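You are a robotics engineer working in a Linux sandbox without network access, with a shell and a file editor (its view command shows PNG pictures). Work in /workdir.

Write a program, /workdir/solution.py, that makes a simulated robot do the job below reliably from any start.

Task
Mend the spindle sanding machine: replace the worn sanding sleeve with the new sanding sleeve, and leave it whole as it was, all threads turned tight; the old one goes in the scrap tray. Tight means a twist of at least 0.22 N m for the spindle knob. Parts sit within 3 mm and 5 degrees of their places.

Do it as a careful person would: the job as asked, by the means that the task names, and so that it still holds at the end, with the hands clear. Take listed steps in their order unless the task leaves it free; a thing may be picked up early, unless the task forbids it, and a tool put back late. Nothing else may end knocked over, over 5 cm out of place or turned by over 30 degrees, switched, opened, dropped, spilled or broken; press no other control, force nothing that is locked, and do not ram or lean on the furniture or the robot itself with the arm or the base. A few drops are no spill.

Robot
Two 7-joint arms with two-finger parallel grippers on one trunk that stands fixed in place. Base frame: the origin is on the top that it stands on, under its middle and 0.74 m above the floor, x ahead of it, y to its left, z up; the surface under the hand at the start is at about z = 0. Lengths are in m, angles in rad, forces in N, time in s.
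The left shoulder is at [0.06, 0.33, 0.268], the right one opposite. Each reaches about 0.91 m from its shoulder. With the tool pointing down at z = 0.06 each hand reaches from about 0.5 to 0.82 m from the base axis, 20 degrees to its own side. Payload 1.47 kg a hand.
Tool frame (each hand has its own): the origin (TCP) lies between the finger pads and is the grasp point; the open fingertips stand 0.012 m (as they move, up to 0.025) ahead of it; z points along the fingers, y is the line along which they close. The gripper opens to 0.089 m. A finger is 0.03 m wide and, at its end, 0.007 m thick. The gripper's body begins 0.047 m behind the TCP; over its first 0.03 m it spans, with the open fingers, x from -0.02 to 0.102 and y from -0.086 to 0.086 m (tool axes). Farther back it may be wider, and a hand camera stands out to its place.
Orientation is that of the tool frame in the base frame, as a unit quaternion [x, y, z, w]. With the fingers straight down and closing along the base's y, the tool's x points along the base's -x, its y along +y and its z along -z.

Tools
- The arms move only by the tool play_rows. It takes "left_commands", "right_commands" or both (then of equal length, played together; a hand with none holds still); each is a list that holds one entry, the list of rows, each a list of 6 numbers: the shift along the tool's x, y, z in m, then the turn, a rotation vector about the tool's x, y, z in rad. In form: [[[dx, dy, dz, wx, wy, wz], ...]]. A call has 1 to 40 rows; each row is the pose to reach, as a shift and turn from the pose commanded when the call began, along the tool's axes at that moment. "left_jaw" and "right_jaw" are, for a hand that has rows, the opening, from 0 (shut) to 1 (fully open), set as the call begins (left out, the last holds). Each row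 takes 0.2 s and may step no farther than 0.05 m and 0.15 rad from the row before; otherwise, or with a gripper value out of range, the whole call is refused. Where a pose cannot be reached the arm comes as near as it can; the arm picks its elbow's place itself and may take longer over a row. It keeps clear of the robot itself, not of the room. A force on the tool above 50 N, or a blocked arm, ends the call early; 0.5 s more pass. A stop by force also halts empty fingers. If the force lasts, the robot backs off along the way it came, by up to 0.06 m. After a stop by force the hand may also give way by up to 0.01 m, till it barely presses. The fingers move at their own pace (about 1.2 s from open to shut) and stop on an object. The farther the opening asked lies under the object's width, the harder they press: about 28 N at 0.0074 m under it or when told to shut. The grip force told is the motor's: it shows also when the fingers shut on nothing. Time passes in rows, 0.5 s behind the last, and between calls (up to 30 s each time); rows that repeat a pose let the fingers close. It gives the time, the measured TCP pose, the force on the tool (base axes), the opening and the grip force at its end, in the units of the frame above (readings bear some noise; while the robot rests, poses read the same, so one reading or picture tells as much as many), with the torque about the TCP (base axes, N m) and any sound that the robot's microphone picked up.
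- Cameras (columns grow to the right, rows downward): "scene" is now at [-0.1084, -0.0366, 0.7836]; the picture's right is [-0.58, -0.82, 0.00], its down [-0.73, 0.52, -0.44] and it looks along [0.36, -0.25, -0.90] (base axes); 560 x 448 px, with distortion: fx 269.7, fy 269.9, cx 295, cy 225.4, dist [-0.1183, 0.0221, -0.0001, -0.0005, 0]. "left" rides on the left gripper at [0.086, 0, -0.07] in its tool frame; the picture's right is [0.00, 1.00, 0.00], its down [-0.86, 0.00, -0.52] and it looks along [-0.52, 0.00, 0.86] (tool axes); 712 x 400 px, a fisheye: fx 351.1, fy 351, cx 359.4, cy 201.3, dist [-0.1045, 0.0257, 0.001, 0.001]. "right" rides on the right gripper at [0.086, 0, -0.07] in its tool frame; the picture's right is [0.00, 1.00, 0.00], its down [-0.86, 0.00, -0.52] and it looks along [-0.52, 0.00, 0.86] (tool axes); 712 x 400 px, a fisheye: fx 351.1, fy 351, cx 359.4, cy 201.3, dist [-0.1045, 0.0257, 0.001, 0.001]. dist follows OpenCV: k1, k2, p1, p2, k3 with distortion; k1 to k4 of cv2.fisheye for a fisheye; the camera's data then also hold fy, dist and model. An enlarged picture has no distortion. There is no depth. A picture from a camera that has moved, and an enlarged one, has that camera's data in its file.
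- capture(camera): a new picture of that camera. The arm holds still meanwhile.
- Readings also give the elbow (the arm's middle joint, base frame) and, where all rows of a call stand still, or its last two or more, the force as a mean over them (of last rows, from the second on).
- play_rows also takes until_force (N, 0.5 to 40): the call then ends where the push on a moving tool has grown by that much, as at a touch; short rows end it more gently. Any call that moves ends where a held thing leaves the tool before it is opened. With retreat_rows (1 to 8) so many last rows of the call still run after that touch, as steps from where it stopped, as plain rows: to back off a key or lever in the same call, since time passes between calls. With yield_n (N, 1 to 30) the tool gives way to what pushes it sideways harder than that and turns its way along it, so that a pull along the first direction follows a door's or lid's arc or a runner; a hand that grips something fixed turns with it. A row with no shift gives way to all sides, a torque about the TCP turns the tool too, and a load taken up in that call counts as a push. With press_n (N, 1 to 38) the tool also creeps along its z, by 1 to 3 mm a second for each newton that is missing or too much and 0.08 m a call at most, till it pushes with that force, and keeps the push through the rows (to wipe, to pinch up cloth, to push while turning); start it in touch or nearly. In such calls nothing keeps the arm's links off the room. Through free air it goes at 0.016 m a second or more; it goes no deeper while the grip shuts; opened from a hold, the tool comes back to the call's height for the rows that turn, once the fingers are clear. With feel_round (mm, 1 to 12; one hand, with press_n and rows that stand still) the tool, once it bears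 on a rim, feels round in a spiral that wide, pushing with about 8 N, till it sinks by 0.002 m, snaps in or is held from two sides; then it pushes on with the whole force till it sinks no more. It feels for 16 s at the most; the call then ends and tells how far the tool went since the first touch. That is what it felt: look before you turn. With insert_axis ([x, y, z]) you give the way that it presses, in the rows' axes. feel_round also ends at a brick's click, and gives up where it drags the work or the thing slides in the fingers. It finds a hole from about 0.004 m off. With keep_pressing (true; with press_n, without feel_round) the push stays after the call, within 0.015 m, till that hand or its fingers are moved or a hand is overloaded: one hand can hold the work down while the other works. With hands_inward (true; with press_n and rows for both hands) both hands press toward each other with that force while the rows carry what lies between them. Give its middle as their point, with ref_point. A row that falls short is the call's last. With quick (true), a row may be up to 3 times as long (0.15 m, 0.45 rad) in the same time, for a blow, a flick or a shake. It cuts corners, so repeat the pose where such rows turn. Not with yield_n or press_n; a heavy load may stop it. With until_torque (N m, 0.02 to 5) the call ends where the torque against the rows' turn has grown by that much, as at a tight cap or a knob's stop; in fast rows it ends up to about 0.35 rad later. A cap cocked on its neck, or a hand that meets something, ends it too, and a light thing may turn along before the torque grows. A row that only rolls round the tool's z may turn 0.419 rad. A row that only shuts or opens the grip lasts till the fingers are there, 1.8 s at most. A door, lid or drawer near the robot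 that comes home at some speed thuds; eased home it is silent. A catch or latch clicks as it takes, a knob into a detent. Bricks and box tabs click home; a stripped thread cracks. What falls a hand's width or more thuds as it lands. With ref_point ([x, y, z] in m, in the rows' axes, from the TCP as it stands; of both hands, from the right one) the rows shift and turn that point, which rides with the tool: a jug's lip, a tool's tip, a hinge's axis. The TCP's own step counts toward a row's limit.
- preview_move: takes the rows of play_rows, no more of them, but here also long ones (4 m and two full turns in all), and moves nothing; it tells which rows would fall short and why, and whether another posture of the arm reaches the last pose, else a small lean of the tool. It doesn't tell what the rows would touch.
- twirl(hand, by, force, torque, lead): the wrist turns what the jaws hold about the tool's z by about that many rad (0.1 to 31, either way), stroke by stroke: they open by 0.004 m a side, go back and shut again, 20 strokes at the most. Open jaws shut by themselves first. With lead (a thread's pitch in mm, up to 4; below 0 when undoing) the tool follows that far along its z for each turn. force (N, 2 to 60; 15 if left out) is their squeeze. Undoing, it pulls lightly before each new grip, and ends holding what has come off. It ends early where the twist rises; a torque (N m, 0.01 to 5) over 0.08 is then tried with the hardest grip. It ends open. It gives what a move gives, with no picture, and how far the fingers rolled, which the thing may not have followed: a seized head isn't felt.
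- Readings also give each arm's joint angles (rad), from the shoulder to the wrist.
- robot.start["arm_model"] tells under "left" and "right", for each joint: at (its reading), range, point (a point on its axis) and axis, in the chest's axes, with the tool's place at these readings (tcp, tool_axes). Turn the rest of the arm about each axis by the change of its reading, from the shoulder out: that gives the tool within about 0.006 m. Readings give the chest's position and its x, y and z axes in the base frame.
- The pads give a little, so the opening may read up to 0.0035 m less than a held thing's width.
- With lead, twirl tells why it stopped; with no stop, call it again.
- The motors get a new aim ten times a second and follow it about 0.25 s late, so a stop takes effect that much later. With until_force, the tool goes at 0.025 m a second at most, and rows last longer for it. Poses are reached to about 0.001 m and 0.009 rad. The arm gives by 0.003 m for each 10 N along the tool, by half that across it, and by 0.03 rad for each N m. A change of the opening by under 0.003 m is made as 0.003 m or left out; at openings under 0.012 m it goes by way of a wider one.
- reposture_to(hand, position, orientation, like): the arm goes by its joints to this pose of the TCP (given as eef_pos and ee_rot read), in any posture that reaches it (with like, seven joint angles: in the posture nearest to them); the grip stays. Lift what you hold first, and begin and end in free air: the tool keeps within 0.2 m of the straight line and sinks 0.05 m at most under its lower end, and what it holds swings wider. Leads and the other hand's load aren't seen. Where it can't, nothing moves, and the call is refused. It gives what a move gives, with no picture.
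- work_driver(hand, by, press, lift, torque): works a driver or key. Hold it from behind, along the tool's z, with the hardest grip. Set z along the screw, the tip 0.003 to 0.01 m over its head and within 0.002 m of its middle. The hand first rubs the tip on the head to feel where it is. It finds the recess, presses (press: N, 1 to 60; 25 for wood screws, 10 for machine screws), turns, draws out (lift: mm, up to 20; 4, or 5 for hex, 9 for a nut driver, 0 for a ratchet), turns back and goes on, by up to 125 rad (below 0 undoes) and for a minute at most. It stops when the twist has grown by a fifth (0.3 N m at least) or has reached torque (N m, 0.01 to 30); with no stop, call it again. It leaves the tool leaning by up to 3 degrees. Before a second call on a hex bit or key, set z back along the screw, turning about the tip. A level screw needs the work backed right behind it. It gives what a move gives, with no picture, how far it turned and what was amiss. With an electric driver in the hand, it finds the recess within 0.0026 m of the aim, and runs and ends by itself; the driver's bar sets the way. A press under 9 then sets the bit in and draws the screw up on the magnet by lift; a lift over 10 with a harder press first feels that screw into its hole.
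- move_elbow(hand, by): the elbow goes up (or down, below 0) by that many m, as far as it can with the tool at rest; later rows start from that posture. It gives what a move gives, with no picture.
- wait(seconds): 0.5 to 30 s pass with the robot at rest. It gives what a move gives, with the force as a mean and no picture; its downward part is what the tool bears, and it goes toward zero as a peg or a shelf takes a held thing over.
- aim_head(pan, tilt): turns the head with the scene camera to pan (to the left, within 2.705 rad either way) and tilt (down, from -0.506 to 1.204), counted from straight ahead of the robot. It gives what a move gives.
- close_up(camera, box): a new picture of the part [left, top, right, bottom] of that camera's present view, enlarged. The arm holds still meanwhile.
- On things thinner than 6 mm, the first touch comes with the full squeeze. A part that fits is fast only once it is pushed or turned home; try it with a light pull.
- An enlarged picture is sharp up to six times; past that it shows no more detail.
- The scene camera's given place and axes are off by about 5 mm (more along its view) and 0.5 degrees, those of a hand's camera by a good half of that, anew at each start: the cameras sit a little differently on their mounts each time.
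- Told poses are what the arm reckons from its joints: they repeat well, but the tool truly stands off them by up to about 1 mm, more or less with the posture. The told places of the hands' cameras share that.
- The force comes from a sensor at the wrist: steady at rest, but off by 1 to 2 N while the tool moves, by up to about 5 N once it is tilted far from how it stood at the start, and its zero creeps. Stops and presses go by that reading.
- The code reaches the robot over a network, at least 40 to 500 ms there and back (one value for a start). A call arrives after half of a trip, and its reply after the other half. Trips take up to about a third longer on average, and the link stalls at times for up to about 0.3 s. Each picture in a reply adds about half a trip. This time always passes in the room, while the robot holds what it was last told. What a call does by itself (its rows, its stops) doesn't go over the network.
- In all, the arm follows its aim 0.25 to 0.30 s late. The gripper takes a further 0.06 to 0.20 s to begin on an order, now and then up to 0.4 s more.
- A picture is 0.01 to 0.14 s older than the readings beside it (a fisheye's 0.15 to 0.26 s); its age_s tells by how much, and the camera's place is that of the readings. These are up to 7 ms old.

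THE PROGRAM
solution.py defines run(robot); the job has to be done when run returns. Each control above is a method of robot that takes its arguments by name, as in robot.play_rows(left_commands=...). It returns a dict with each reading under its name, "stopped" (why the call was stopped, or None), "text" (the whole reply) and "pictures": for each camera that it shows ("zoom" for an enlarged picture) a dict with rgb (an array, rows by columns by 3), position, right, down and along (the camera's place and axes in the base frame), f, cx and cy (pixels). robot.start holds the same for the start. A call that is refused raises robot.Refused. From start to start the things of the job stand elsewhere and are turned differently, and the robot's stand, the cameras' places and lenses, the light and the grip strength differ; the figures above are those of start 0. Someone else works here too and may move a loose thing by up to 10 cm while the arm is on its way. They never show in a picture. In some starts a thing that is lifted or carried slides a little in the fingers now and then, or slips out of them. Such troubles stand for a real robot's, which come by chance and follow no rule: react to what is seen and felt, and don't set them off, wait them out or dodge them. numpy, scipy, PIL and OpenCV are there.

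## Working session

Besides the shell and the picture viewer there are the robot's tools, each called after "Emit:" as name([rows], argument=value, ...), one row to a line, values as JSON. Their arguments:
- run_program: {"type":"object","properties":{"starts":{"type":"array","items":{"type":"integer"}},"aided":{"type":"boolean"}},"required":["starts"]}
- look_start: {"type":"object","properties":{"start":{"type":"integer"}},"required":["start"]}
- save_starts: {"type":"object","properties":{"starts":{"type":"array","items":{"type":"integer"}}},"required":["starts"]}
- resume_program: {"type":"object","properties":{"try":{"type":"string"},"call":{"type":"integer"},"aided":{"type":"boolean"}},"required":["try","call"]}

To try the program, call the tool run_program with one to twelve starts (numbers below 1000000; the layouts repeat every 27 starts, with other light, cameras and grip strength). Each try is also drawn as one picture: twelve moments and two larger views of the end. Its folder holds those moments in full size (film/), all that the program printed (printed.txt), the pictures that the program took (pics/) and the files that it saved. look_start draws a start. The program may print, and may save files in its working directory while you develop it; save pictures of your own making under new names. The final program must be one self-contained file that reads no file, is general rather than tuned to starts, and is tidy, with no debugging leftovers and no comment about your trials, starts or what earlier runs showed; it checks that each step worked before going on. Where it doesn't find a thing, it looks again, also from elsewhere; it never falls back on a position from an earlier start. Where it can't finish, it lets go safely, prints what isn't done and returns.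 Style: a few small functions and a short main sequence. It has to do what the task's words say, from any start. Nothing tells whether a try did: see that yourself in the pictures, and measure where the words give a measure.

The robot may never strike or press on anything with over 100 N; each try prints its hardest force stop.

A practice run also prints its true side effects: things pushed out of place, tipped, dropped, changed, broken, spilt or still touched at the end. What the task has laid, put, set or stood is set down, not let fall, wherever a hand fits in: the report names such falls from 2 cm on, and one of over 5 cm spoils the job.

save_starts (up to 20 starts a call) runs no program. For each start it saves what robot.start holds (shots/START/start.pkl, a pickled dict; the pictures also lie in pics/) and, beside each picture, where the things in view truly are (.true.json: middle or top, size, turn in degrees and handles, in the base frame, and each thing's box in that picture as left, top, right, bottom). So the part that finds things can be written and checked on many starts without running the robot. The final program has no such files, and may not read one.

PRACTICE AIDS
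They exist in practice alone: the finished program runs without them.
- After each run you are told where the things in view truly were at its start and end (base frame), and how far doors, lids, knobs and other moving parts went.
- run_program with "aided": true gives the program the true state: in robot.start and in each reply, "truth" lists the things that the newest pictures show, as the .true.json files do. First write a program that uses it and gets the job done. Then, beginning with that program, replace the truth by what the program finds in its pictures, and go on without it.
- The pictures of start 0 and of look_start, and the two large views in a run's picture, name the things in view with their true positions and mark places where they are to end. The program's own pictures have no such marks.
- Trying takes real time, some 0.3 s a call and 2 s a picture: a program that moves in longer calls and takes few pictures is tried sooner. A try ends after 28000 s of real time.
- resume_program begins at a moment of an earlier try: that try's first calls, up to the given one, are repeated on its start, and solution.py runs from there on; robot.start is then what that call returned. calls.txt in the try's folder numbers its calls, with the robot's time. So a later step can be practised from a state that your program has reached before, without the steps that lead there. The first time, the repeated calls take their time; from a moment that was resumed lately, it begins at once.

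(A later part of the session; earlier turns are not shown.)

```bash
cd /workdir; cat src/a_head.py src/b_parts.py src/c_vision.py
```

```text
"""Replace the worn sleeve of a spindle sander, with the right hand and its camera."""
from collections import namedtuple

import cv2
import numpy as np
from scipy.optimize import least_squares
from scipy.spatial.transform import Rotation as Rot

SHOULDER = np.array([0.06, -0.33])
TABLE_Z, TRAY_Z, STUD_Z, DRUM_Z = 0.068, 0.004, 0.169, 0.143
TRAVEL_Z, CARRY_Z, FINGERTIP = 0.30, 0.26, 0.0255
PITCH, THREAD, LOBE = 0.0015, 0.009, np.pi / 3
TIGHT = 0.34
SEEN, SURE = 0.3, 0.45
KG = 3
LENS = np.array([0.0, -0.037, -0.1042])
UP = np.array([0.0, 0.0, 1.0])
LEVEL = Rot.identity()

Pose = namedtuple("Pose", "at turn")


class Trouble(Exception):
    """A step did not work."""


def spin(angle):
    return Rot.from_rotvec(angle * UP)


def down(yaw, lean=0.0):
    """The tool pointing down, with its camera toward yaw; a lean raises the camera."""
    return Rot.from_euler("xyz", [np.pi, -lean, yaw])


def heading(turn):
    return np.arctan2(*turn.apply([1, 0, 0])[1::-1])


def tilt_of(pose):
    return np.arccos(np.clip(pose.turn.apply(UP)[2], -1, 1))


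def bearing(at):
    return np.arctan2(*(at[:2] - SHOULDER)[::-1])


def wrap(angle, period=2 * np.pi):
    return (angle + period / 2) % period - period / 2


def gap(one, other):
    """The level distance between places."""
    return np.linalg.norm(one[..., :2] - other[..., :2], axis=-1)


def above(at, z):
    return np.array([at[0], at[1], z])


def grid(centre, half, step):
    ticks = np.arange(-round(half / step), round(half / step) + 1) * step
    return np.stack(np.meshgrid(ticks, ticks, [0.0], indexing="ij"), -1).reshape(-1, 3) + centre


# ---------------------------------------------------------------- the parts
# An edge is a row of samples: point, tangent, the normals of the two faces that meet there,
# and whether it is sharp (seen whenever a face is) or round (seen only as a silhouette).

ANGLES = np.arange(60) * np.pi / 30
CIRCLE = np.c_[np.cos(ANGLES), np.sin(ANGLES), np.zeros(60)]


def rim(radius, z, end, sharp=True, hole=False):
    """The edge round one end (+1 top, -1 bottom) of a body or of its hole; radius may vary with ANGLES."""
    points = CIRCLE * np.reshape(radius, (-1, 1)) + z * UP
    tangents = np.roll(points, -1, 0) - np.roll(points, 1, 0)
    tangents /= np.linalg.norm(tangents, axis=1, keepdims=True)
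    face = np.tile(end * UP, (60, 1))
    return np.stack([points, tangents, face, face if hole else np.cross(tangents, UP), face * 0 + sharp], 1)


def flanks(radius, low, high, count):
    """Samples of the lines along a body, two of which bound it in any view."""
    ring = (CIRCLE * np.reshape(radius, (-1, 1)))[::2]
    sides = np.cross(np.roll(ring, -1, 0) - ring, UP)
    return np.vstack([np.stack([ring + z * UP, ring * 0 + UP, np.roll(sides, 1, 0), sides, ring * 0], 1)
                      for z in np.linspace(low, high, count)])


def skin(*rings):
    """Points where a part's colour is looked for, from (radius, z) pairs."""
    return np.vstack([CIRCLE[::10] * radius + z * UP for radius, z in rings])


# rests are the (tilt, height of the middle) in which a part can lie, upright first; seat is the height of its middle
# on the machine, grip that of the TCP over its middle; blocks are (radius, z) discs that hide its edges.
Part = namedtuple("Part", "name colour edges skin width rests seat grip corners blocks", defaults=(0, 0, 0, ()))
STAR = 0.0189 + 0.0016 * np.cos(6 * ANGLES)
DISC = Part("machine", "purple", rim(0.0438, 0, 1), skin((0.032, 0), (0.039, 0)), 0.088, [(0, TABLE_Z)], TABLE_Z,
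            blocks=[(0.025, z) for z in np.arange(0.02, 0.12, 0.015)])
TRAY = Part("tray", "yellow", rim(0.065 / np.sum(CIRCLE ** 10, 1) ** 0.1, 0.015, 1), skin((0.035, 0), (0.055, 0.01)),
            0.13, [(0, 0.015)], corners=4)
NEW = Part("new sleeve", "red",
           np.vstack([rim(r, end * 0.0375, end, r < 0.02, r < 0.02) for r in (0.022, 0.0198) for end in (1, -1)]
                     + [flanks(0.022, -0.034, 0.034, 15)]),
           skin((0.016, -0.028), (0.016, -0.014), (0.016, 0.0)), 0.044, [(0, 0.0375), (np.pi / 2, 0.0215)], 0.1055, 0.0375)
WORN = NEW._replace(name="worn sleeve", colour="tan")
WASHER = Part("washer", "steel",
              np.vstack([edge for end in (1, -1) for edge in (rim(0.0239, end * 0.0045, end),
                                                              rim(0.0055, end * 0.0045, end, hole=True)[::3])]),
              skin((0.011, 0.0045), (0.018, 0.0045)), 0.048, [(0, 0.0045)], 0.1483, 0.021)
KNOB = Part("knob", "black",
            np.vstack([rim(STAR, 0.0107, 1, False), rim(STAR, -0.0007, -1, False), rim(0.0125, -0.0127, -1, False),
                       rim(0.0075, -0.013, -1, hole=True)[::3], flanks(STAR, 0.001, 0.009, 7), flanks(0.0125, -0.012, -0.004, 7)]),
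            skin((0.009, 0.0015), (0.014, 0.0015)), 0.037, [(0, 0.013), (1.06, 0.017), (np.pi / 2, 0.018), (np.pi, 0.013)],
            0.166, 0.017, 6, [(0.019, 0.0), (0.0125, -0.0124)])


def half(part):
    """Half the height of an upright part."""
    return part.rests[0][1]


def unblocked(part, points, eye):
    """For which points the line of sight misses the part's blocks; all in the part's frame."""
    clear = np.ones(np.broadcast_shapes(points.shape, eye.shape)[:-1], bool)
    for radius, z in part.blocks:
        share = (z - points[..., 2]) / (eye[..., 2] - points[..., 2] + 1e-9)
        crossing = points[..., :2] + share[..., None] * (eye - points)[..., :2]
        clear &= (share < 0) | (np.abs(z - points[..., 2]) < 0.002) | (np.linalg.norm(crossing, axis=-1) > radius)
    return clear


def showing(part, eye):
    """Which edge samples show from an eye (or from many) given in the part's frame."""
    points, _, first, second, sharp = part.edges.transpose(1, 0, 2)
    first, second = (eye @ normal.T > np.sum(points * normal, 1) for normal in (first, second))
    return np.where(sharp[:, 0] > 0, first | second, first ^ second) & unblocked(part, points, eye[..., None, :])


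def turns(part, tilt=0.0):
    """The turns in which a part looks different at one tilt."""
    if np.sin(tilt) > 0.1:
        return [Rot.from_euler("zyz", [LOBE / 2, tilt, yaw]) for yaw in ANGLES[:60 if part.corners else 30:3]]
    yaws = ANGLES[::10] / part.corners if part.corners else [0.0]
    return [Rot.from_euler("yz", [tilt, yaw]) for yaw in yaws]


# ---------------------------------------------------------------- seeing

class View:
    """A wide or enlarged picture of the hand's camera; mount is that camera's error (shift, pitch, roll)."""

    def __init__(self, picture, tool, mount):
        self.picture, self.tool, self.mount = picture, tool, mount
        rgb = cv2.GaussianBlur(picture["rgb"].astype(np.float32), (0, 0), 0.8)
        hue, sat, val = cv2.cvtColor(rgb, cv2.COLOR_RGB2HSV).transpose(2, 0, 1)
        greenness, warmth = rgb @ np.float32([-0.5, 1, -0.5]), rgb[..., 0] - rgb[..., 2]
        green = (hue > 80) & (hue < 185) & (greenness > 2.5 + 0.06 * val)
        self.smooth = np.dstack([rgb, KG * greenness])
        self.colours = {
            "green": green,
            "purple": (hue > 245) & (hue < 330) & (sat > 0.13),
            "red": ((hue < 20) | (hue > 350)) & (sat > 0.45),
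            "yellow": (hue > 34) & (hue < 62) & (sat > 0.5) & (val > 50),
            "tan": (hue > 10) & (hue < 80) & (sat < 0.6) | (sat < 0.1) & (val > 110),
            "steel": (sat < 0.25) & (val > 70) & ~green,
            "brass": warmth > 5 + 0.2 * val,
            "black": (val < 140) & (np.abs(greenness) < 2.5 + 0.04 * val) & (warmth < 3 + 0.12 * val),
        }

    def camera(self):
        axes = np.column_stack([self.picture[key] for key in ("right", "down", "along")])
        tilt = Rot.from_rotvec([self.mount[3], 0.856 * self.mount[4], 0.516 * self.mount[4]])
        return self.tool.at + axes @ (LENS + self.mount[:3]), axes @ tilt.as_matrix()

    def project(self, points):
        eye, axes = self.camera()
        local = (points - eye) @ axes
        off = np.linalg.norm(local[..., :2], axis=-1) + 1e-12
        bend = np.arctan2(off, local[..., 2])
        dist = self.picture.get("dist")
        bend = np.tan(bend) if dist is None else bend * np.polyval([*dist[::-1], 1], bend ** 2)
        focal = [self.picture["f"], self.picture.get("fy", self.picture["f"])]
        return local[..., :2] * (bend / off)[..., None] * focal + [self.picture["cx"], self.picture["cy"]]

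    def has(self, colour, points):
        return sample(self.colours[colour].astype(np.float32), self.project(points)) > 0.5

    def rgb_at(self, pixels):
        return sample(self.smooth, pixels, cv2.BORDER_REPLICATE)

    def contrast(self, pixels, way):
        return np.linalg.norm(self.rgb_at(pixels + way) - self.rgb_at(pixels - way), axis=-1)

    def across(self, points, tangents):
        """Pixels of edge points, the directions across the edge there, and pixels per metre."""
        pixels = self.project(points)
        along = self.project(points + 1e-4 * tangents) - pixels
        normals = along[..., ::-1] * [1, -1] / (np.linalg.norm(along, axis=-1, keepdims=True) + 1e-12)
        return pixels, normals, self.picture["f"] / np.linalg.norm(points - self.camera()[0], axis=-1)


def sample(image, pixels, border=cv2.BORDER_CONSTANT):
    """The image's values at any array of pixels."""
    flat = pixels.reshape(-1, 2).astype(np.float32)
    block = np.resize(flat, (len(flat) // 1000 + 1, 1000, 2))
    values = cv2.remap(image, block, None, cv2.INTER_LINEAR, borderMode=border)
    return values.reshape(-1, *image.shape[2:])[:len(flat)].reshape(pixels.shape[:-1] + image.shape[2:])


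def scores(view, part, places, turn, slack):
    """How well the part, at each of the places, explains the picture's edges and colours (0 to 1)."""
    eyes = turn.inv().apply(view.camera()[0] - places)
    which, edge = np.nonzero(showing(part, eyes))
    pixels, normals, scale = view.across(places[which] + turn.apply(part.edges[edge, 0]), turn.apply(part.edges[edge, 1]))
    reach = np.maximum(slack * scale, 1.2)[:, None]
    step, drift = (view.contrast(pixels, reach * way) for way in (normals, normals[:, ::-1] * [1, -1]))
    sharpness = np.maximum(step - drift, 0) / (step + 3 + 0.06 * view.rgb_at(pixels)[:, 1])
    outline = np.bincount(which, sharpness, len(places)) / np.maximum(np.bincount(which, minlength=len(places)), 1)
    clear = unblocked(part, part.skin, eyes[:, None])
    coloured = view.has(part.colour, places[:, None] + turn.apply(part.skin))
    return outline * np.sum(clear & coloured, 1) / np.maximum(np.sum(clear, 1), 1)


def snap(view, part, pose, reach):
    """The part's showing edge points, each with the nearest strong edge of the picture across it."""
    edges = part.edges[showing(part, pose.turn.inv().apply(view.camera()[0] - pose.at))]
    pixels, normals, scale = view.across(pose.at + pose.turn.apply(edges[:, 0]), pose.turn.apply(edges[:, 1]))
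    steps = np.linspace(-1, 1, 41)
    line = pixels[:, None] + (normals * np.maximum(reach * scale, 2.0)[:, None])[:, None] * steps[:, None]
    contrast = view.contrast(line, 0.7 * normals[:, None])
    best = np.argmax(contrast * np.exp(-0.7 * steps ** 2), 1)
    every = np.arange(len(best))
    weight = contrast[every, best] / (contrast[every, best] + 6)
    return edges[:, 0], line[every, best], normals * (weight / scale)[:, None]


def adjust(scene, spread, found=None):
    """The numbers, each within about its spread, with which scene(numbers) best fits the pictures' edges.

    scene gives a list of (view, part, pose); found are edges already matched to it."""
    basis = np.diag(spread)[:, np.flatnonzero(spread)]

    def misses(shares, noise):
        gaps = np.concatenate([np.sum((view.project(pose.at + pose.turn.apply(points)) - pixels) * normals, 1) / noise
                               for (view, _, pose), (points, pixels, normals) in zip(scene(basis @ shares), found)])
        return np.r_[gaps / (1 + gaps ** 2) ** 0.3, 0.5 * shares]

    shares = np.zeros(basis.shape[1])
    for reach in (0.002, 0.001, 0.0006):
        found = found or [snap(*item, reach) for item in scene(basis @ shares)]
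        shares, found = least_squares(misses, shares, args=(reach / 3,), max_nfev=15).x, None
    return basis @ shares


def refine(view, part, pose, spread, axes=LEVEL):
    """The score and the pose fitted to the picture; spread is how far it may shift along and turn about the axes."""
    def moved(by):
        return Pose(pose.at + axes.apply(by[:3]), Rot.from_rotvec(axes.apply(by[3:])) * pose.turn)

    fitted = moved(adjust(lambda by: [(view, part, moved(by))], spread))
    return scores(view, part, fitted.at[None], fitted.turn, 0.0006)[0], fitted


def best_of(view, part, places, choices, slack):
    """The best pose of all places with all choices of turn."""
    turn, place = divmod(int(np.argmax([scores(view, part, places, turn, slack) for turn in choices])), len(places))
    return Pose(places[place], choices[turn])


def measure(view, part, at):
    """The score and exact pose of an upright part that stands near a place."""
    pose = best_of(view, part, grid(at, 0.012, 0.0015), turns(part), 0.001)
    return refine(view, part, pose, [0.003, 0.003, 0, 0, 0, 0.03 * part.corners])


def on_spindle(view, part, foot):
    """The score and exact pose of a part anywhere along the spindle."""
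    places = above(foot, part.seat) + np.arange(-0.002, STUD_Z + half(part) - part.seat, 0.001)[:, None] * UP
    pose = best_of(view, part, places, turns(part), 0.001)
    return refine(view, part, pose, [0.0001, 0.0001, 0.003, 0, 0, 0.03 * part.corners])


def in_hand(view, part, width):
    """The score and pose of a held part, which the pads squeeze and hide, and which may have slid or tipped."""
    edges, tool = part.edges.copy(), view.tool
    edges[:, 0, 1] *= min(1.0, (width + 0.0012) / part.width)
    part = part._replace(edges=edges[(np.abs(edges[:, 0, 1]) < 0.36 * part.width) | (edges[:, 0, 2] < -0.02)])
    places = tool.at + tool.turn.apply((part.grip + np.arange(-0.009, 0.022, 0.001))[:, None] * UP)
    tips = [tool.turn * Rot.from_euler("xy", [np.pi, tip]) for tip in np.radians(np.arange(-20, 21, 5))]
    return refine(view, part, best_of(view, part, places, tips, 0.001), [0.0005, 0.0003, 0.003, 0, 0.03, 0], tool.turn)


def coloured(view, part, places, turn):
    """Those of the places at which the picture shows some of the part's colour."""
    return places[np.mean(view.has(part.colour, places[:, None] + turn.apply(part.skin)), 1) > 0.4]


def search(view, part, places):
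    """Where a thing may lie on the given places, as rows of score and middle."""
    rows = [np.empty((0, 4))]
    for tilt, height in part.rests:
        middles = coloured(view, part, places + height * UP, turns(part, tilt)[0])
        if len(middles):
            around = middles[:, None] + CIRCLE[::3] * (np.hypot(part.width / 2, half(part)) + 0.01)
            apart = np.mean(view.has("green", around), 1) - np.mean(view.has(part.colour, around), 1) * (part is KNOB)
            middles, apart = middles[apart > -0.2], apart[apart > -0.2]
        if len(middles):
            fits = np.max([scores(view, part, middles, turn, 0.003) for turn in turns(part, tilt)[::2]], 0)
            rows.append(np.c_[fits + 0.3 * (apart - 0.5), middles])
    return np.vstack(rows)


def brass(view, pose):
    """From -1 to 1, how much of the knob's threaded insert shows where it should; 0 if that is turned away."""
    sight = view.camera()[0] - pose.at
    ring = view.has("brass", pose.at + pose.turn.apply(0.006 * CIRCLE - half(KNOB) * UP))
    return (2 * np.mean(ring) - 1) * (pose.turn.apply(UP) @ sight < -0.4 * np.linalg.norm(sight))


def examine(view, part, places):
    """The score and exact pose of a thing that lies in any way on one of the given places."""
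    fits = [(0.0, None)]
    for level in np.unique(places[:, 2]):
        for tilt, height in part.rests:
            middles = coloured(view, part, places[places[:, 2] == level] + height * UP, turns(part, tilt)[0])
            if len(middles):
                pose = best_of(view, part, middles, turns(part, tilt), 0.0015)
                score, pose = refine(view, part, pose, [0.003, 0.003, 0, 0, 0, 0.1])
                fits.append((score + 0.15 * (part is KNOB and brass(view, pose)), pose))
    return max(fits, key=lambda fit: fit[0])
```

```bash
cd /workdir; cat src/d_arm.py src/e_find.py
```

```text
# ---------------------------------------------------------------- the arm

CELL = 0.005
BENCH = grid([0.3, -0.2, 0.0], 0.65, CELL)
VOXELS = BENCH.reshape(int(np.sqrt(len(BENCH))), -1, 3) + np.reshape([0, 0.06, 0.11, 0.16, 0.21], (-1, 1, 1, 1)) * UP


def between(start, goal, share):
    swing = (goal.turn * start.turn.inv()).as_rotvec()
    return Pose(start.at + share * (goal.at - start.at), Rot.from_rotvec(share * swing) * start.turn)


def straight(start, goal, step=0.04):
    """The poses of a straight move, with a rest at its end."""
    count = max(np.linalg.norm(goal.at - start.at) / step, (goal.turn * start.turn.inv()).magnitude() / 0.13)
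    return [between(start, goal, share) for share in np.linspace(0, 1, int(min(count, 38)) + 2)[1:]] + [goal]


def rows_of(start, path):
    back = start.turn.inv()
    return [np.r_[back.apply(pose.at - start.at), (back * pose.turn).as_rotvec()].tolist() for pose in path]


def squeeze(part):
    """The opening asked for to hold a part; a sleeve stays round enough only in a light grip."""
    return 0.038 if part is NEW or part is WORN else 0.0


class Arm:
    """The right arm: its readings, moves and camera, what it holds, and what it has seen of the bench."""

    def __init__(self, robot):
        self.robot, self.state = robot, dict(robot.start)
        self.aim, self.mount, self.held = self.pose(), np.zeros(5), None
        self.known, self.approaches = {}, []
        self.solid, self.skyline = np.ones(VOXELS.shape[:-1], bool), None

    def call(self, name, **options):
        try:
            reply = getattr(self.robot, name)(**options)
        except self.robot.Refused as refusal:
            raise Trouble(f"{name} was refused: {refusal}")
        self.state.update(reply)
        return reply

    def pose(self, hand="right"):
        return Pose(np.array(self.state[hand + "_eef_pos"]), Rot.from_quat(self.state[hand + "_ee_rot"]))

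    @property
    def width(self):
        return self.state["right_gripper_width"]

    def play(self, rows, **options):
        """Plays rows and tells whether they were cut short; raises if what was held is gone."""
        stopped = self.call("play_rows", right_commands=[rows], **options)["stopped"] or ""
        at, turn = self.aim
        self.aim = Pose(at + turn.apply(rows[-1][:3]), turn * Rot.from_rotvec(rows[-1][3:]))
        miss = np.linalg.norm(self.pose().at - self.aim.at)
        if stopped or "press_n" in options or miss > 0.005:
            self.aim = self.pose()
        elif miss < 0.0015:
            self.aim = between(self.aim, self.pose(), 0.2)
        part = self.held
        if part and ("left the tool" in stopped or self.width < max(part.width - 0.008, squeeze(part) + 0.001)):
            self.release()
            raise Trouble(f"the {part.name} slipped out of the fingers")
        return bool(stopped)

    def move(self, at, turn=None, step=0.04, **options):
        """A straight move; tells whether it was cut short."""
        path = straight(self.aim, Pose(at, self.aim.turn if turn is None else turn), step)
        return self.play(rows_of(self.aim, path), **options)

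    def go(self, at, turn=None, **options):
        """A straight move that has to arrive."""
        if self.move(at, turn, **options) or np.linalg.norm(self.pose().at - at) > 0.01:
            raise Trouble("the hand did not get through to its place")

    def creep(self, at, turn=None, force=8, **options):
        """A slow move that has to arrive without touching anything."""
        self.go(at, turn, step=0.005, until_force=force, **options)

    def rise(self):
        """Straight up to the height at which the hand clears the things on the bench."""
        (at, turn), clear = self.aim, CARRY_Z if self.held else TRAVEL_Z
        if at[2] < clear - 0.005 or turn.apply(UP)[2] > -0.99:
            self.go(above(at, clear), down(heading(turn)))
        return clear

    def travel(self, at, yaw=None):
        """Up, and round the shoulder to above a place, with the camera toward yaw or else outward."""
        goal = np.array([bearing(at), gap(at, SHOULDER), max(self.rise(), at[2]), 0 if yaw is None else wrap(yaw - bearing(at))])
        for _ in range(4):
            here, turn = self.aim
            start = np.array([bearing(here), gap(here, SHOULDER), here[2], wrap(heading(turn) - bearing(here))])
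            change = goal - start
            count = int(max(np.linalg.norm(change[:3] * [max(start[1], goal[1]), 1, 1]) / 0.04,
                            abs(change[0] + change[3]) / 0.13)) + 1
            path = [Pose(np.r_[SHOULDER + radius * np.array([np.cos(angle), np.sin(angle)]), z], down(angle + roll))
                    for angle, radius, z, roll in np.linspace(start, goal, count + 1)[1:23]]
            if self.play(rows_of(self.aim, path + path[-1:])):
                raise Trouble("the hand was stopped on its way")
            if count <= len(path):
                return

    def roll(self, angle, step=0.4, **options):
        """Turns the hand about its own axis, anticlockwise from above; tells whether that was cut short."""
        count = int(abs(angle) / step) + 1
        return self.play([[0, 0, 0, 0, 0, -angle * (row + 1) / count] for row in range(count)], **options)

    def reaches(self, at, turn):
        """Whether the tool can come down to a place below it with that turn."""
        over = above(at, self.aim.at[2])
        path = [Pose(over, down(bearing(at))), Pose(over, down(heading(turn))), Pose(over, turn), Pose(at, turn)]
        return "fall short" not in self.call("preview_move", right_commands=[rows_of(self.aim, path)])["text"]

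    def grip(self, part):
        self.play([[0] * 6], right_jaw=squeeze(part) / 0.089)
        if not max(part.width - 0.005, squeeze(part) + 0.001) < self.width < part.width + 0.006:
            raise Trouble(f"the fingers missed the {part.name}")

    def release(self, opening=0.075):
        if self.held:
            self.known[self.held.name], self.held = self.aim.at, None
        self.play([[0] * 6], right_jaw=opening / 0.089)

    def look(self):
        """A new view; the space through which it shows the green bench is noted as free."""
        view = View(self.call("capture", camera="right")["pictures"]["right"], self.pose(), self.mount)
        self.solid &= ~view.has("green", VOXELS)
        self.skyline = np.float32(np.maximum(0.02 * self.solid[0], 0.07 * np.cumprod(self.solid[1:], 0).sum(0)))
        return view

    def look_at(self, at):
        """An enlarged view of a place."""
        wide = self.look()
        (height, width, _), pixels = wide.picture["rgb"].shape, wide.project(at + 0.09 * CIRCLE)
        box = np.r_[np.clip(pixels.min(0), 0, [width - 60, height - 60]), np.clip(pixels.max(0), 60, [width, height])]
        return View(self.call("close_up", camera="right", box=box.astype(int).tolist())["pictures"]["zoom"], wide.tool, self.mount)


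# ---------------------------------------------------------------- finding things and room

LOOKOUTS = [np.r_[SHOULDER + radius * np.array([np.cos(angle), np.sin(angle)]), 0.38]
            for angle, radius in ((0.25, 0.28), (1.0, 0.4), (-0.7, 0.28), (0.3, 0.45), (1.3, 0.3), (1.0, 0.58))]
ROUND = np.arange(24) * np.pi / 12
# Points of the fingertips, and of the gripper's body and the wrist, in the tool's frame.
FINGERS = grid([0, 0, 0.02], 0.05, 0.01) * [0.34, 0.9, 1]
BODY = np.vstack([grid([0.05, 0, -0.047], 0.1, 0.02) * [0.8, 1, 1], grid([0, 0, 0], 0.08, 0.02)[:, ::-1] * [1, 1, 1.4] - 0.2 * UP])
AROUND = np.vstack([CIRCLE[::3] * radius for radius in (0.01, 0.03, 0.045, 0.06)])


def on_bench(chart, points):
    """What a chart of the bench says under the points."""
    return sample(chart, (points - BENCH[0])[..., 1::-1] / CELL, cv2.BORDER_REPLICATE)


def blocked(arm, points):
    """The share of the points that lie in space not seen free, or in a thing of the job."""
    things = np.any([gap(points, at) < 0.035 for at in arm.known.values()], 0)
    return np.mean(np.maximum(on_bench(arm.skyline, points), 0.08 * things) > np.maximum(points[:, 2], 0.005))


def crowding(arm, at, turn):
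    """How little room the hand has at a pose."""
    return 5 * blocked(arm, at + turn.apply(FINGERS)) + blocked(arm, at + turn.apply(BODY))


def hover(arm, at, yaws, dislike):
    """Turns the hand above a place to the roomiest yaw with which it can come down there and has not yet tried to."""
    def cost(yaw):
        tries = sum(gap(at, place) < 0.02 and abs(wrap(yaw - tried)) < 0.2 for place, tried in arm.approaches)
        return crowding(arm, at, down(yaw)) + dislike(yaw) + 0.5 * tries + 0.01 * abs(wrap(yaw - bearing(at)))

    for yaw in sorted(yaws, key=cost):
        if arm.reaches(at, down(yaw)):
            arm.approaches.append((at, yaw))
            arm.travel(at, yaw)
            return yaw
    raise Trouble("the hand cannot get at that place")


def free_place(arm, lean):
    """Goes above a bare spot of the bench near by, with room for the leaning hand; gives it with the tool's turn."""
    def cost(place):
        return (crowding(arm, place.at + 0.03 * UP, place.turn) + 3 * blocked(arm, place.at + 1.5 * AROUND)
                + 0.1 * gap(place.at, arm.aim.at))

    spots = [spot for spot in grid(BENCH.mean(0), 0.39, 0.03) if abs(gap(spot, SHOULDER) - 0.38) < 0.14]
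    places = [Pose(spot, down(bearing(spot) + roll, lean)) for spot in spots for roll in (-2.0, -1.6, -1.2, 1.2, 1.6, 2.0)]
    for _ in range(6):
        spot, turn = min(places, key=cost)
        arm.travel(spot, heading(turn))
        if np.mean(arm.look().has("green", spot + AROUND)) > 0.9 and arm.reaches(spot + FINGERTIP * UP, turn):
            return spot, turn
        places = [place for place in places if gap(place.at, spot) > 0.05]
    raise Trouble("no bare spot is left on the bench")


def resting_places(arm, part, spots, raised=()):
    """Where over the spots a thing may rest: on the bench, on the machine's table, or raised on something flat."""
    spots = spots[np.abs(gap(spots, SHOULDER) - 0.41) < 0.31]
    if part is DISC:
        return spots
    if part is NEW or part is TRAY:
        room = on_bench(cv2.blur(np.float32(~arm.solid[0]), (31, 31)), spots) > 0.2
    else:
        room = on_bench(cv2.dilate(arm.skyline, np.ones((5, 5))), spots) < 0.15
    taken = on_bench(arm.skyline, spots)
    table = (gap(spots, arm.known[DISC.name]) < 0.16) & (taken > 0.05) & bool(part.grip)
    return np.vstack([spots[room], spots[table] + TABLE_Z * UP] + [spots[room & (taken > 0)] + z * UP for z in raised])


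def recognise(arm, part, near):
    """The score and pose of a thing near a place in view."""
    view, raised = (arm.look_at(near), (TRAY_Z, 0.012, 0.02)) if part.grip else (arm.look(), ())
    return examine(view, part, resting_places(arm, part, grid(above(near, 0.0), 0.03, 0.002), raised))


def likely_places(arm, part):
    """Where a thing was last, then what looks most like it from there and from one lookout after another."""
    moved = part.name in arm.known
    if moved:
        yield arm.known[part.name]
    tried = [at for name, at in arm.known.items() if name not in (part.name, TRAY.name)]
    for lookout in [None] * moved + LOOKOUTS:
        if lookout is not None:
            arm.travel(lookout)
        rows = search(arm.look(), part, resting_places(arm, part, BENCH))
        if moved:
            rows[:, 0] += 0.1 * (on_bench(arm.skyline, rows[:, 1:]) < 0.01) - 0.3 * gap(rows[:, 1:], arm.known[part.name])
        for _ in range(3):
            rows = rows[np.all([rows[:, 0] > SEEN] + [gap(rows[:, 1:], at) > 0.025 for at in tried], 0)]
            if len(rows):
                tried.append(rows[np.argmax(rows[:, 0]), 1:])
                yield tried[-1]


def find(arm, part):
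    """The pose of a thing, seen from above it."""
    for near in likely_places(arm, part):
        near = above(near, min(near[2], TABLE_Z))
        yaws = bearing(near) + (np.array([0.0, -0.8, 0.8, -1.6, 1.6, -2.4, 2.4]) if part.grip else np.zeros(1))
        arm.travel(near, min(yaws, key=lambda yaw: round(blocked(arm, near + down(yaw).apply(BODY)), 1)))
        score, pose = recognise(arm, part, near)
        if score > (SURE if part.grip else SEEN):
            arm.known[part.name] = pose.at
            return pose
    raise Trouble(f"the {part.name} is nowhere to be seen")


def expect(part, score, pose):
    if score < SEEN:
        raise Trouble(f"the {part.name} is not where it should be")
    return pose


def calibrate(arm):
    """Finds the camera's mounting error from views of the spindle with the hand turned three ways."""
    foot = find(arm, DISC).at
    arm.travel(foot)
    views = [arm.look()]
    for roll in (-np.pi / 2, 0.0, np.pi / 2):
        arm.move(above(foot, 0.205), down(bearing(foot) + roll))
        views.append(arm.look())
    turn = expect(KNOB, *measure(views[0], KNOB, above(foot, KNOB.seat))).turn

    def scene(numbers):
        arm.mount[:] = numbers[:5]
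        return [(view, part, Pose(above(foot[:2] + numbers[5:7], part.seat), spin(numbers[7]) * turn))
                for view in views for part in (DISC, KNOB)]

    found = [snap(view, part, Pose(measure(view, part, pose.at)[1].at, turn), 0.002)
             for view, part, pose in scene(np.zeros(8))]
    fitted = scene(adjust(scene, [0.003, 0.003, 0.005, 0.005, 0.005, 0.01, 0.01, 0.1], found))
    if np.median([scores(view, part, pose.at[None], pose.turn, 0.0006) for view, part, pose in fitted]) < SEEN:
        arm.mount[:] = 0.0
        raise Trouble("the views of the spindle do not agree")


def inspect(arm, part):
    """Looks at the spindle from close by; gives the score and pose of a part on it."""
    foot = find(arm, DISC).at
    arm.go(above(foot, 0.22))
    view = arm.look()
    return on_spindle(view, part, expect(DISC, *measure(view, DISC, foot)).at)
```

```bash
cd /workdir; cat src/f_handle.py src/g_knob.py src/h_main.py
```

```text
# ---------------------------------------------------------------- handling parts

def opening(part):
    return part.width + 0.022


def facing(part, pose):
    """A yaw of the tool at which the pads lie flat on a part, and the angle after which that repeats."""
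    axis = pose.turn.apply(UP)
    if np.hypot(*axis[:2]) > 0.1:
        return np.arctan2(axis[1], axis[0]), np.pi
    return heading(pose.turn), LOBE if part is KNOB else ROUND[1]


def grasp(part, pose, yaw):
    """The tool's pose that grips a part from above, however it lies."""
    tilt = tilt_of(pose)
    height = np.interp(tilt, *zip(*part.rests))
    offset = [0.01 * np.sin(tilt), 0, part.grip if tilt < 0.1 else max(FINGERTIP - height, 0.004)]
    return Pose(pose.at + spin(yaw).apply(offset), down(yaw))


def close_on(arm, part, tool):
    """Comes down on a part and grips it."""
    arm.go(above(tool.at, arm.aim.at[2]), tool.turn, right_jaw=opening(part) / 0.089)
    arm.creep(*tool)
    arm.grip(part)


def pick_up(arm, part):
    """Finds a loose part and grips it; gives the pose in which it lay."""
    pose = find(arm, part)
    best, period = facing(part, pose)
    yaws = [yaw for yaw in best + ROUND if abs(wrap(yaw - best, period)) < 0.53]
    yaw = hover(arm, above(pose.at, grasp(part, pose, best).at[2]), yaws,
                lambda yaw: 0.5 * abs(wrap(yaw - best, period)) + 0.05 * (period > 2 and np.cos(yaw - best) < 0))
    arm.creep(grasp(part, pose, yaw).at + 0.065 * UP, right_jaw=opening(part) / 0.089)
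    pose = expect(part, *recognise(arm, part, pose.at))
    arm.known[part.name], (best, period) = pose.at, facing(part, pose)
    if abs(wrap(yaw - best, period)) > 0.6:
        raise Trouble(f"the {part.name} lies otherwise than it seemed")
    close_on(arm, part, grasp(part, pose, yaw))
    arm.held = part
    return pose


def set_down(arm, at, turn):
    """Lowers the held part on to a level place till it touches, lets go and draws back."""
    part = arm.held
    arm.go(above(at, arm.aim.at[2]), turn)
    arm.creep(at + (half(part) + part.grip + 0.025) * UP)
    if not arm.move(at + 0.012 * UP, step=0.002, until_force=4):
        raise Trouble(f"the {part.name} touched nothing")
    arm.release(opening(part))
    arm.go(arm.aim.at - turn.apply(0.07 * UP), step=0.02)


def stand_up(arm, part, pose):
    """Sets the held part down nearer to upright than it lay, or at least so that the hand can do that next."""
    wrong_way = part is KNOB and pose.turn.apply(UP) @ spin(heading(arm.aim.turn)).apply([1, 0, 0]) < -0.1
    set_down(arm, *free_place(arm, 0.0 if wrong_way else min(tilt_of(pose), 1.25)))


def draw_off(arm, part):
    """Lifts the gripped part off the spindle."""
    arm.held = part
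    arm.creep(above(arm.aim.at, STUD_Z + 0.008 + half(part) + part.grip), force=20)


def fetch(arm, part):
    """Gets a part into the hand from wherever it is; upright, unless it is scrap."""
    foot = arm.known[DISC.name]
    score, pose = inspect(arm, part) if gap(arm.known.get(part.name, foot), foot) < 0.06 else (0.0, None)
    if score > SEEN:
        if part is KNOB:
            unscrew(arm, pose)
        else:
            close_on(arm, part, grasp(part, pose, bearing(pose.at)))
        return draw_off(arm, part)
    for _ in range(5):
        pose = pick_up(arm, part)
        if part is WORN or tilt_of(pose) < 0.1:
            return
        stand_up(arm, part, pose)
    raise Trouble(f"the {part.name} does not stay upright")


def park(arm, part):
    """Sets the held part down on the bench and makes sure that it stands there."""
    set_down(arm, *free_place(arm, 0.0))
    if tilt_of(find(arm, part)) > 0.1:
        raise Trouble(f"the {part.name} does not stand")


def scrapped(arm):
    return gap(find(arm, WORN).at, find(arm, TRAY).at) < 0.06


def scrap(arm, part):
    """Sets the held sleeve down in the tray and makes sure that it is in."""
    at = find(arm, TRAY).at
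    hover(arm, above(at, 0.05), ROUND, lambda yaw: 0.0)
    arm.creep(above(at, 0.16))
    set_down(arm, above(expect(TRAY, *measure(arm.look(), TRAY, at)).at, TRAY_Z), arm.aim.turn)
    if not scrapped(arm):
        raise Trouble(f"the {part.name} is not in the tray")


def line_up(arm, part):
    """Holds the part over the spindle; gives a function for the tool's pose that puts its middle on the axis at a height."""
    foot = find(arm, DISC).at
    arm.go(above(foot, STUD_Z + 0.025 + half(part) + part.grip))
    view = arm.look()
    foot, pose = expect(DISC, *measure(view, DISC, foot)).at, expect(part, *in_hand(view, part, arm.width))
    tip = np.cross(pose.turn.apply(UP), UP)
    level = Rot.from_rotvec(tip * (np.linalg.norm(tip) > 0.03))
    return lambda z: Pose(above(foot, z) + level.apply(view.tool.at - pose.at), level * view.tool.turn)


def fit(arm, part):
    """Slides the held part down the spindle, lets go and makes sure that it sits; gives its pose."""
    top, push = (DRUM_Z, 10) if part is NEW else (STUD_Z, 4)
    home, tool_for = part.seat + THREAD * (part is KNOB), line_up(arm, part)
    highest = tool_for(home + 0.004).at[2]
    arm.creep(*tool_for(top + half(part) + 0.005))
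    arm.move(*tool_for(home - 0.006), step=0.002, until_force=push)
    if arm.pose().at[2] > highest:
        arm.play([[0] * 6], press_n=8, feel_round=4)
        arm.move(above(arm.aim.at, highest - 0.01), step=0.002, until_force=push)
    if arm.pose().at[2] > highest:
        draw_off(arm, part)
        raise Trouble(f"the {part.name} did not go home")
    arm.release(opening(part))
    pose = expect(part, *inspect(arm, part))
    if pose.at[2] > home + 0.004:
        raise Trouble(f"the {part.name} sits too high")
    return pose


# ---------------------------------------------------------------- the knob

def flats(pose, roll):
    """The yaw, about roll from facing outward, at which the pads lie on two of the knob's lobes each."""
    near = bearing(pose.at) + roll
    return near + wrap(heading(pose.turn) - near, LOBE)


def regrip(arm, at, roll):
    """Takes a new hold of the knob, with the hand turned about roll from facing outward."""
    arm.release(0.05)
    tool = arm.pose()
    yaw = flats(tool, roll)
    arm.roll(yaw - bearing(at) - wrap(heading(tool.turn) - bearing(at)))
    arm.go(at, down(yaw))
    arm.grip(KNOB)


def threaded(arm):
    """Whether the gripped knob resists a light pull."""
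    start = arm.pose().at[2]
    arm.play([[0, 0, -0.0035, 0, 0, 0]] * 2)
    risen = arm.pose().at[2] - start
    arm.play([[0, 0, 0.0035, 0, 0, 0]])
    return risen < 0.0022


def unscrew(arm, pose):
    """Undoes the knob by half turns till it is free."""
    at, turn = grasp(KNOB, pose, flats(pose, -np.pi / 2))
    close_on(arm, KNOB, Pose(at, turn))
    for _ in range(20):
        arm.roll(np.pi)
        at = at + PITCH / 2 * UP
        if at[2] > KNOB.seat + KNOB.grip + 0.006 and not threaded(arm):
            return
        regrip(arm, at, -np.pi / 2)
    raise Trouble("the knob does not come off")


def twist(arm):
    """The twist on the gripped knob, as a mean, since single readings chatter."""
    return np.mean([arm.call("wait", seconds=0.5)["right_torque"][2] for _ in range(8)])


def tighten(arm, at):
    """Turns the knob on by small steps; tells whether it became tight."""
    regrip(arm, at, 0.5)
    closed, twists = arm.width, [0.0, 0.0]
    for _ in range(12):
        arm.roll(-0.065)
        twists.append(twist(arm))
        forced_open = arm.width > closed + 0.0008
        if np.mean(twists[-3:]) > (0.24 if forced_open else TIGHT):
            return True
    return False


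def turn_down(arm, pose):
    """Turns the knob down by half turns till it is tight."""
    (at, turn), caught = grasp(KNOB, pose, flats(pose, np.pi / 2)), False
    close_on(arm, KNOB, Pose(at, turn))
    for _ in range(24):
        start = heading(arm.pose().turn)
        if caught:
            stopped = arm.roll(-np.pi, step=0.3, until_torque=0.15)
        else:
            stopped = arm.roll(-np.pi, step=0.15, until_torque=0.15, press_n=4)
            caught = threaded(arm)
        turned = np.pi / 2 + wrap(start - heading(arm.pose().turn) - np.pi / 2)
        at = above(at, max(at[2] - caught * PITCH * turned / (2 * np.pi), KNOB.seat + KNOB.grip))
        if stopped and tighten(arm, at):
            return
        regrip(arm, at, np.pi / 2)
    raise Trouble("the knob does not become tight")


def screw_on(arm, part):
    """Sets the held knob on the stud and turns it down tight; then eases the machine away from the robot's foot."""
    turn_down(arm, fit(arm, part))
    arm.move(arm.aim.at + spin(bearing(arm.aim.at)).apply([0.007, 0, 0]), step=0.001)
    arm.release(opening(part))
    if abs(expect(part, *inspect(arm, part)).at[2] - part.seat) > 0.002:
        raise Trouble("the knob is tight but not down on the washer")


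# ---------------------------------------------------------------- the job

def make_ready(arm):
    """Clears the left arm away, calibrates the camera and finds the new sleeve."""
    left = arm.pose("left")
    arm.call("play_rows", left_commands=[rows_of(left, straight(left, Pose(np.array([0.24, 0.25, 0.64]), down(np.pi))))])
    arm.move(above(arm.pose().at, 0.4), right_jaw=1.0)
    arm.call("reposture_to", hand="right", position=LOOKOUTS[0].tolist(),
             orientation=down(bearing(LOOKOUTS[0])).as_quat().tolist(), like=[0.25, -0.6, 0, 2.1, 0, 1.6, 0])
    arm.aim = arm.pose()
    calibrate(arm)
    find(arm, NEW)


def shift(arm, part, put):
    fetch(arm, part)
    put(arm, part)


def check_tray(arm):
    if not scrapped(arm):
        shift(arm, WORN, scrap)


def let_go(arm):
    """Sets down what the hand holds, and takes the open hand up."""
    if arm.held:
        set_down(arm, *free_place(arm, 0.0))
    arm.release()
    arm.rise()


def works(arm, step, *details):
    """Tries a step, anew with an empty hand after each mishap; tells whether it worked."""
    for attempt in range(6):
        try:
            if attempt:
                let_go(arm)
            step(arm, *details)
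            return True
        except Trouble as trouble:
            print(f"Mishap: {trouble}.")
    return False


def run(robot):
    arm = Arm(robot)
    steps = [("finding the things", make_ready),
             ("taking the knob off", shift, KNOB, park),
             ("taking the washer off", shift, WASHER, park),
             ("putting the worn sleeve in the tray", shift, WORN, scrap),
             ("fitting the new sleeve", shift, NEW, fit),
             ("fitting the washer", shift, WASHER, fit),
             ("tightening the knob", shift, KNOB, screw_on),
             ("checking the tray", check_tray)]
    while steps and works(arm, *steps[0][1:]):
        steps.pop(0)
    if steps:
        works(arm, let_go)
        print(f"Not done: {', '.join(step[0] for step in steps)}.")
    else:
        print("The new sleeve is fitted, the knob is tight and the worn sleeve is in the tray.")
```

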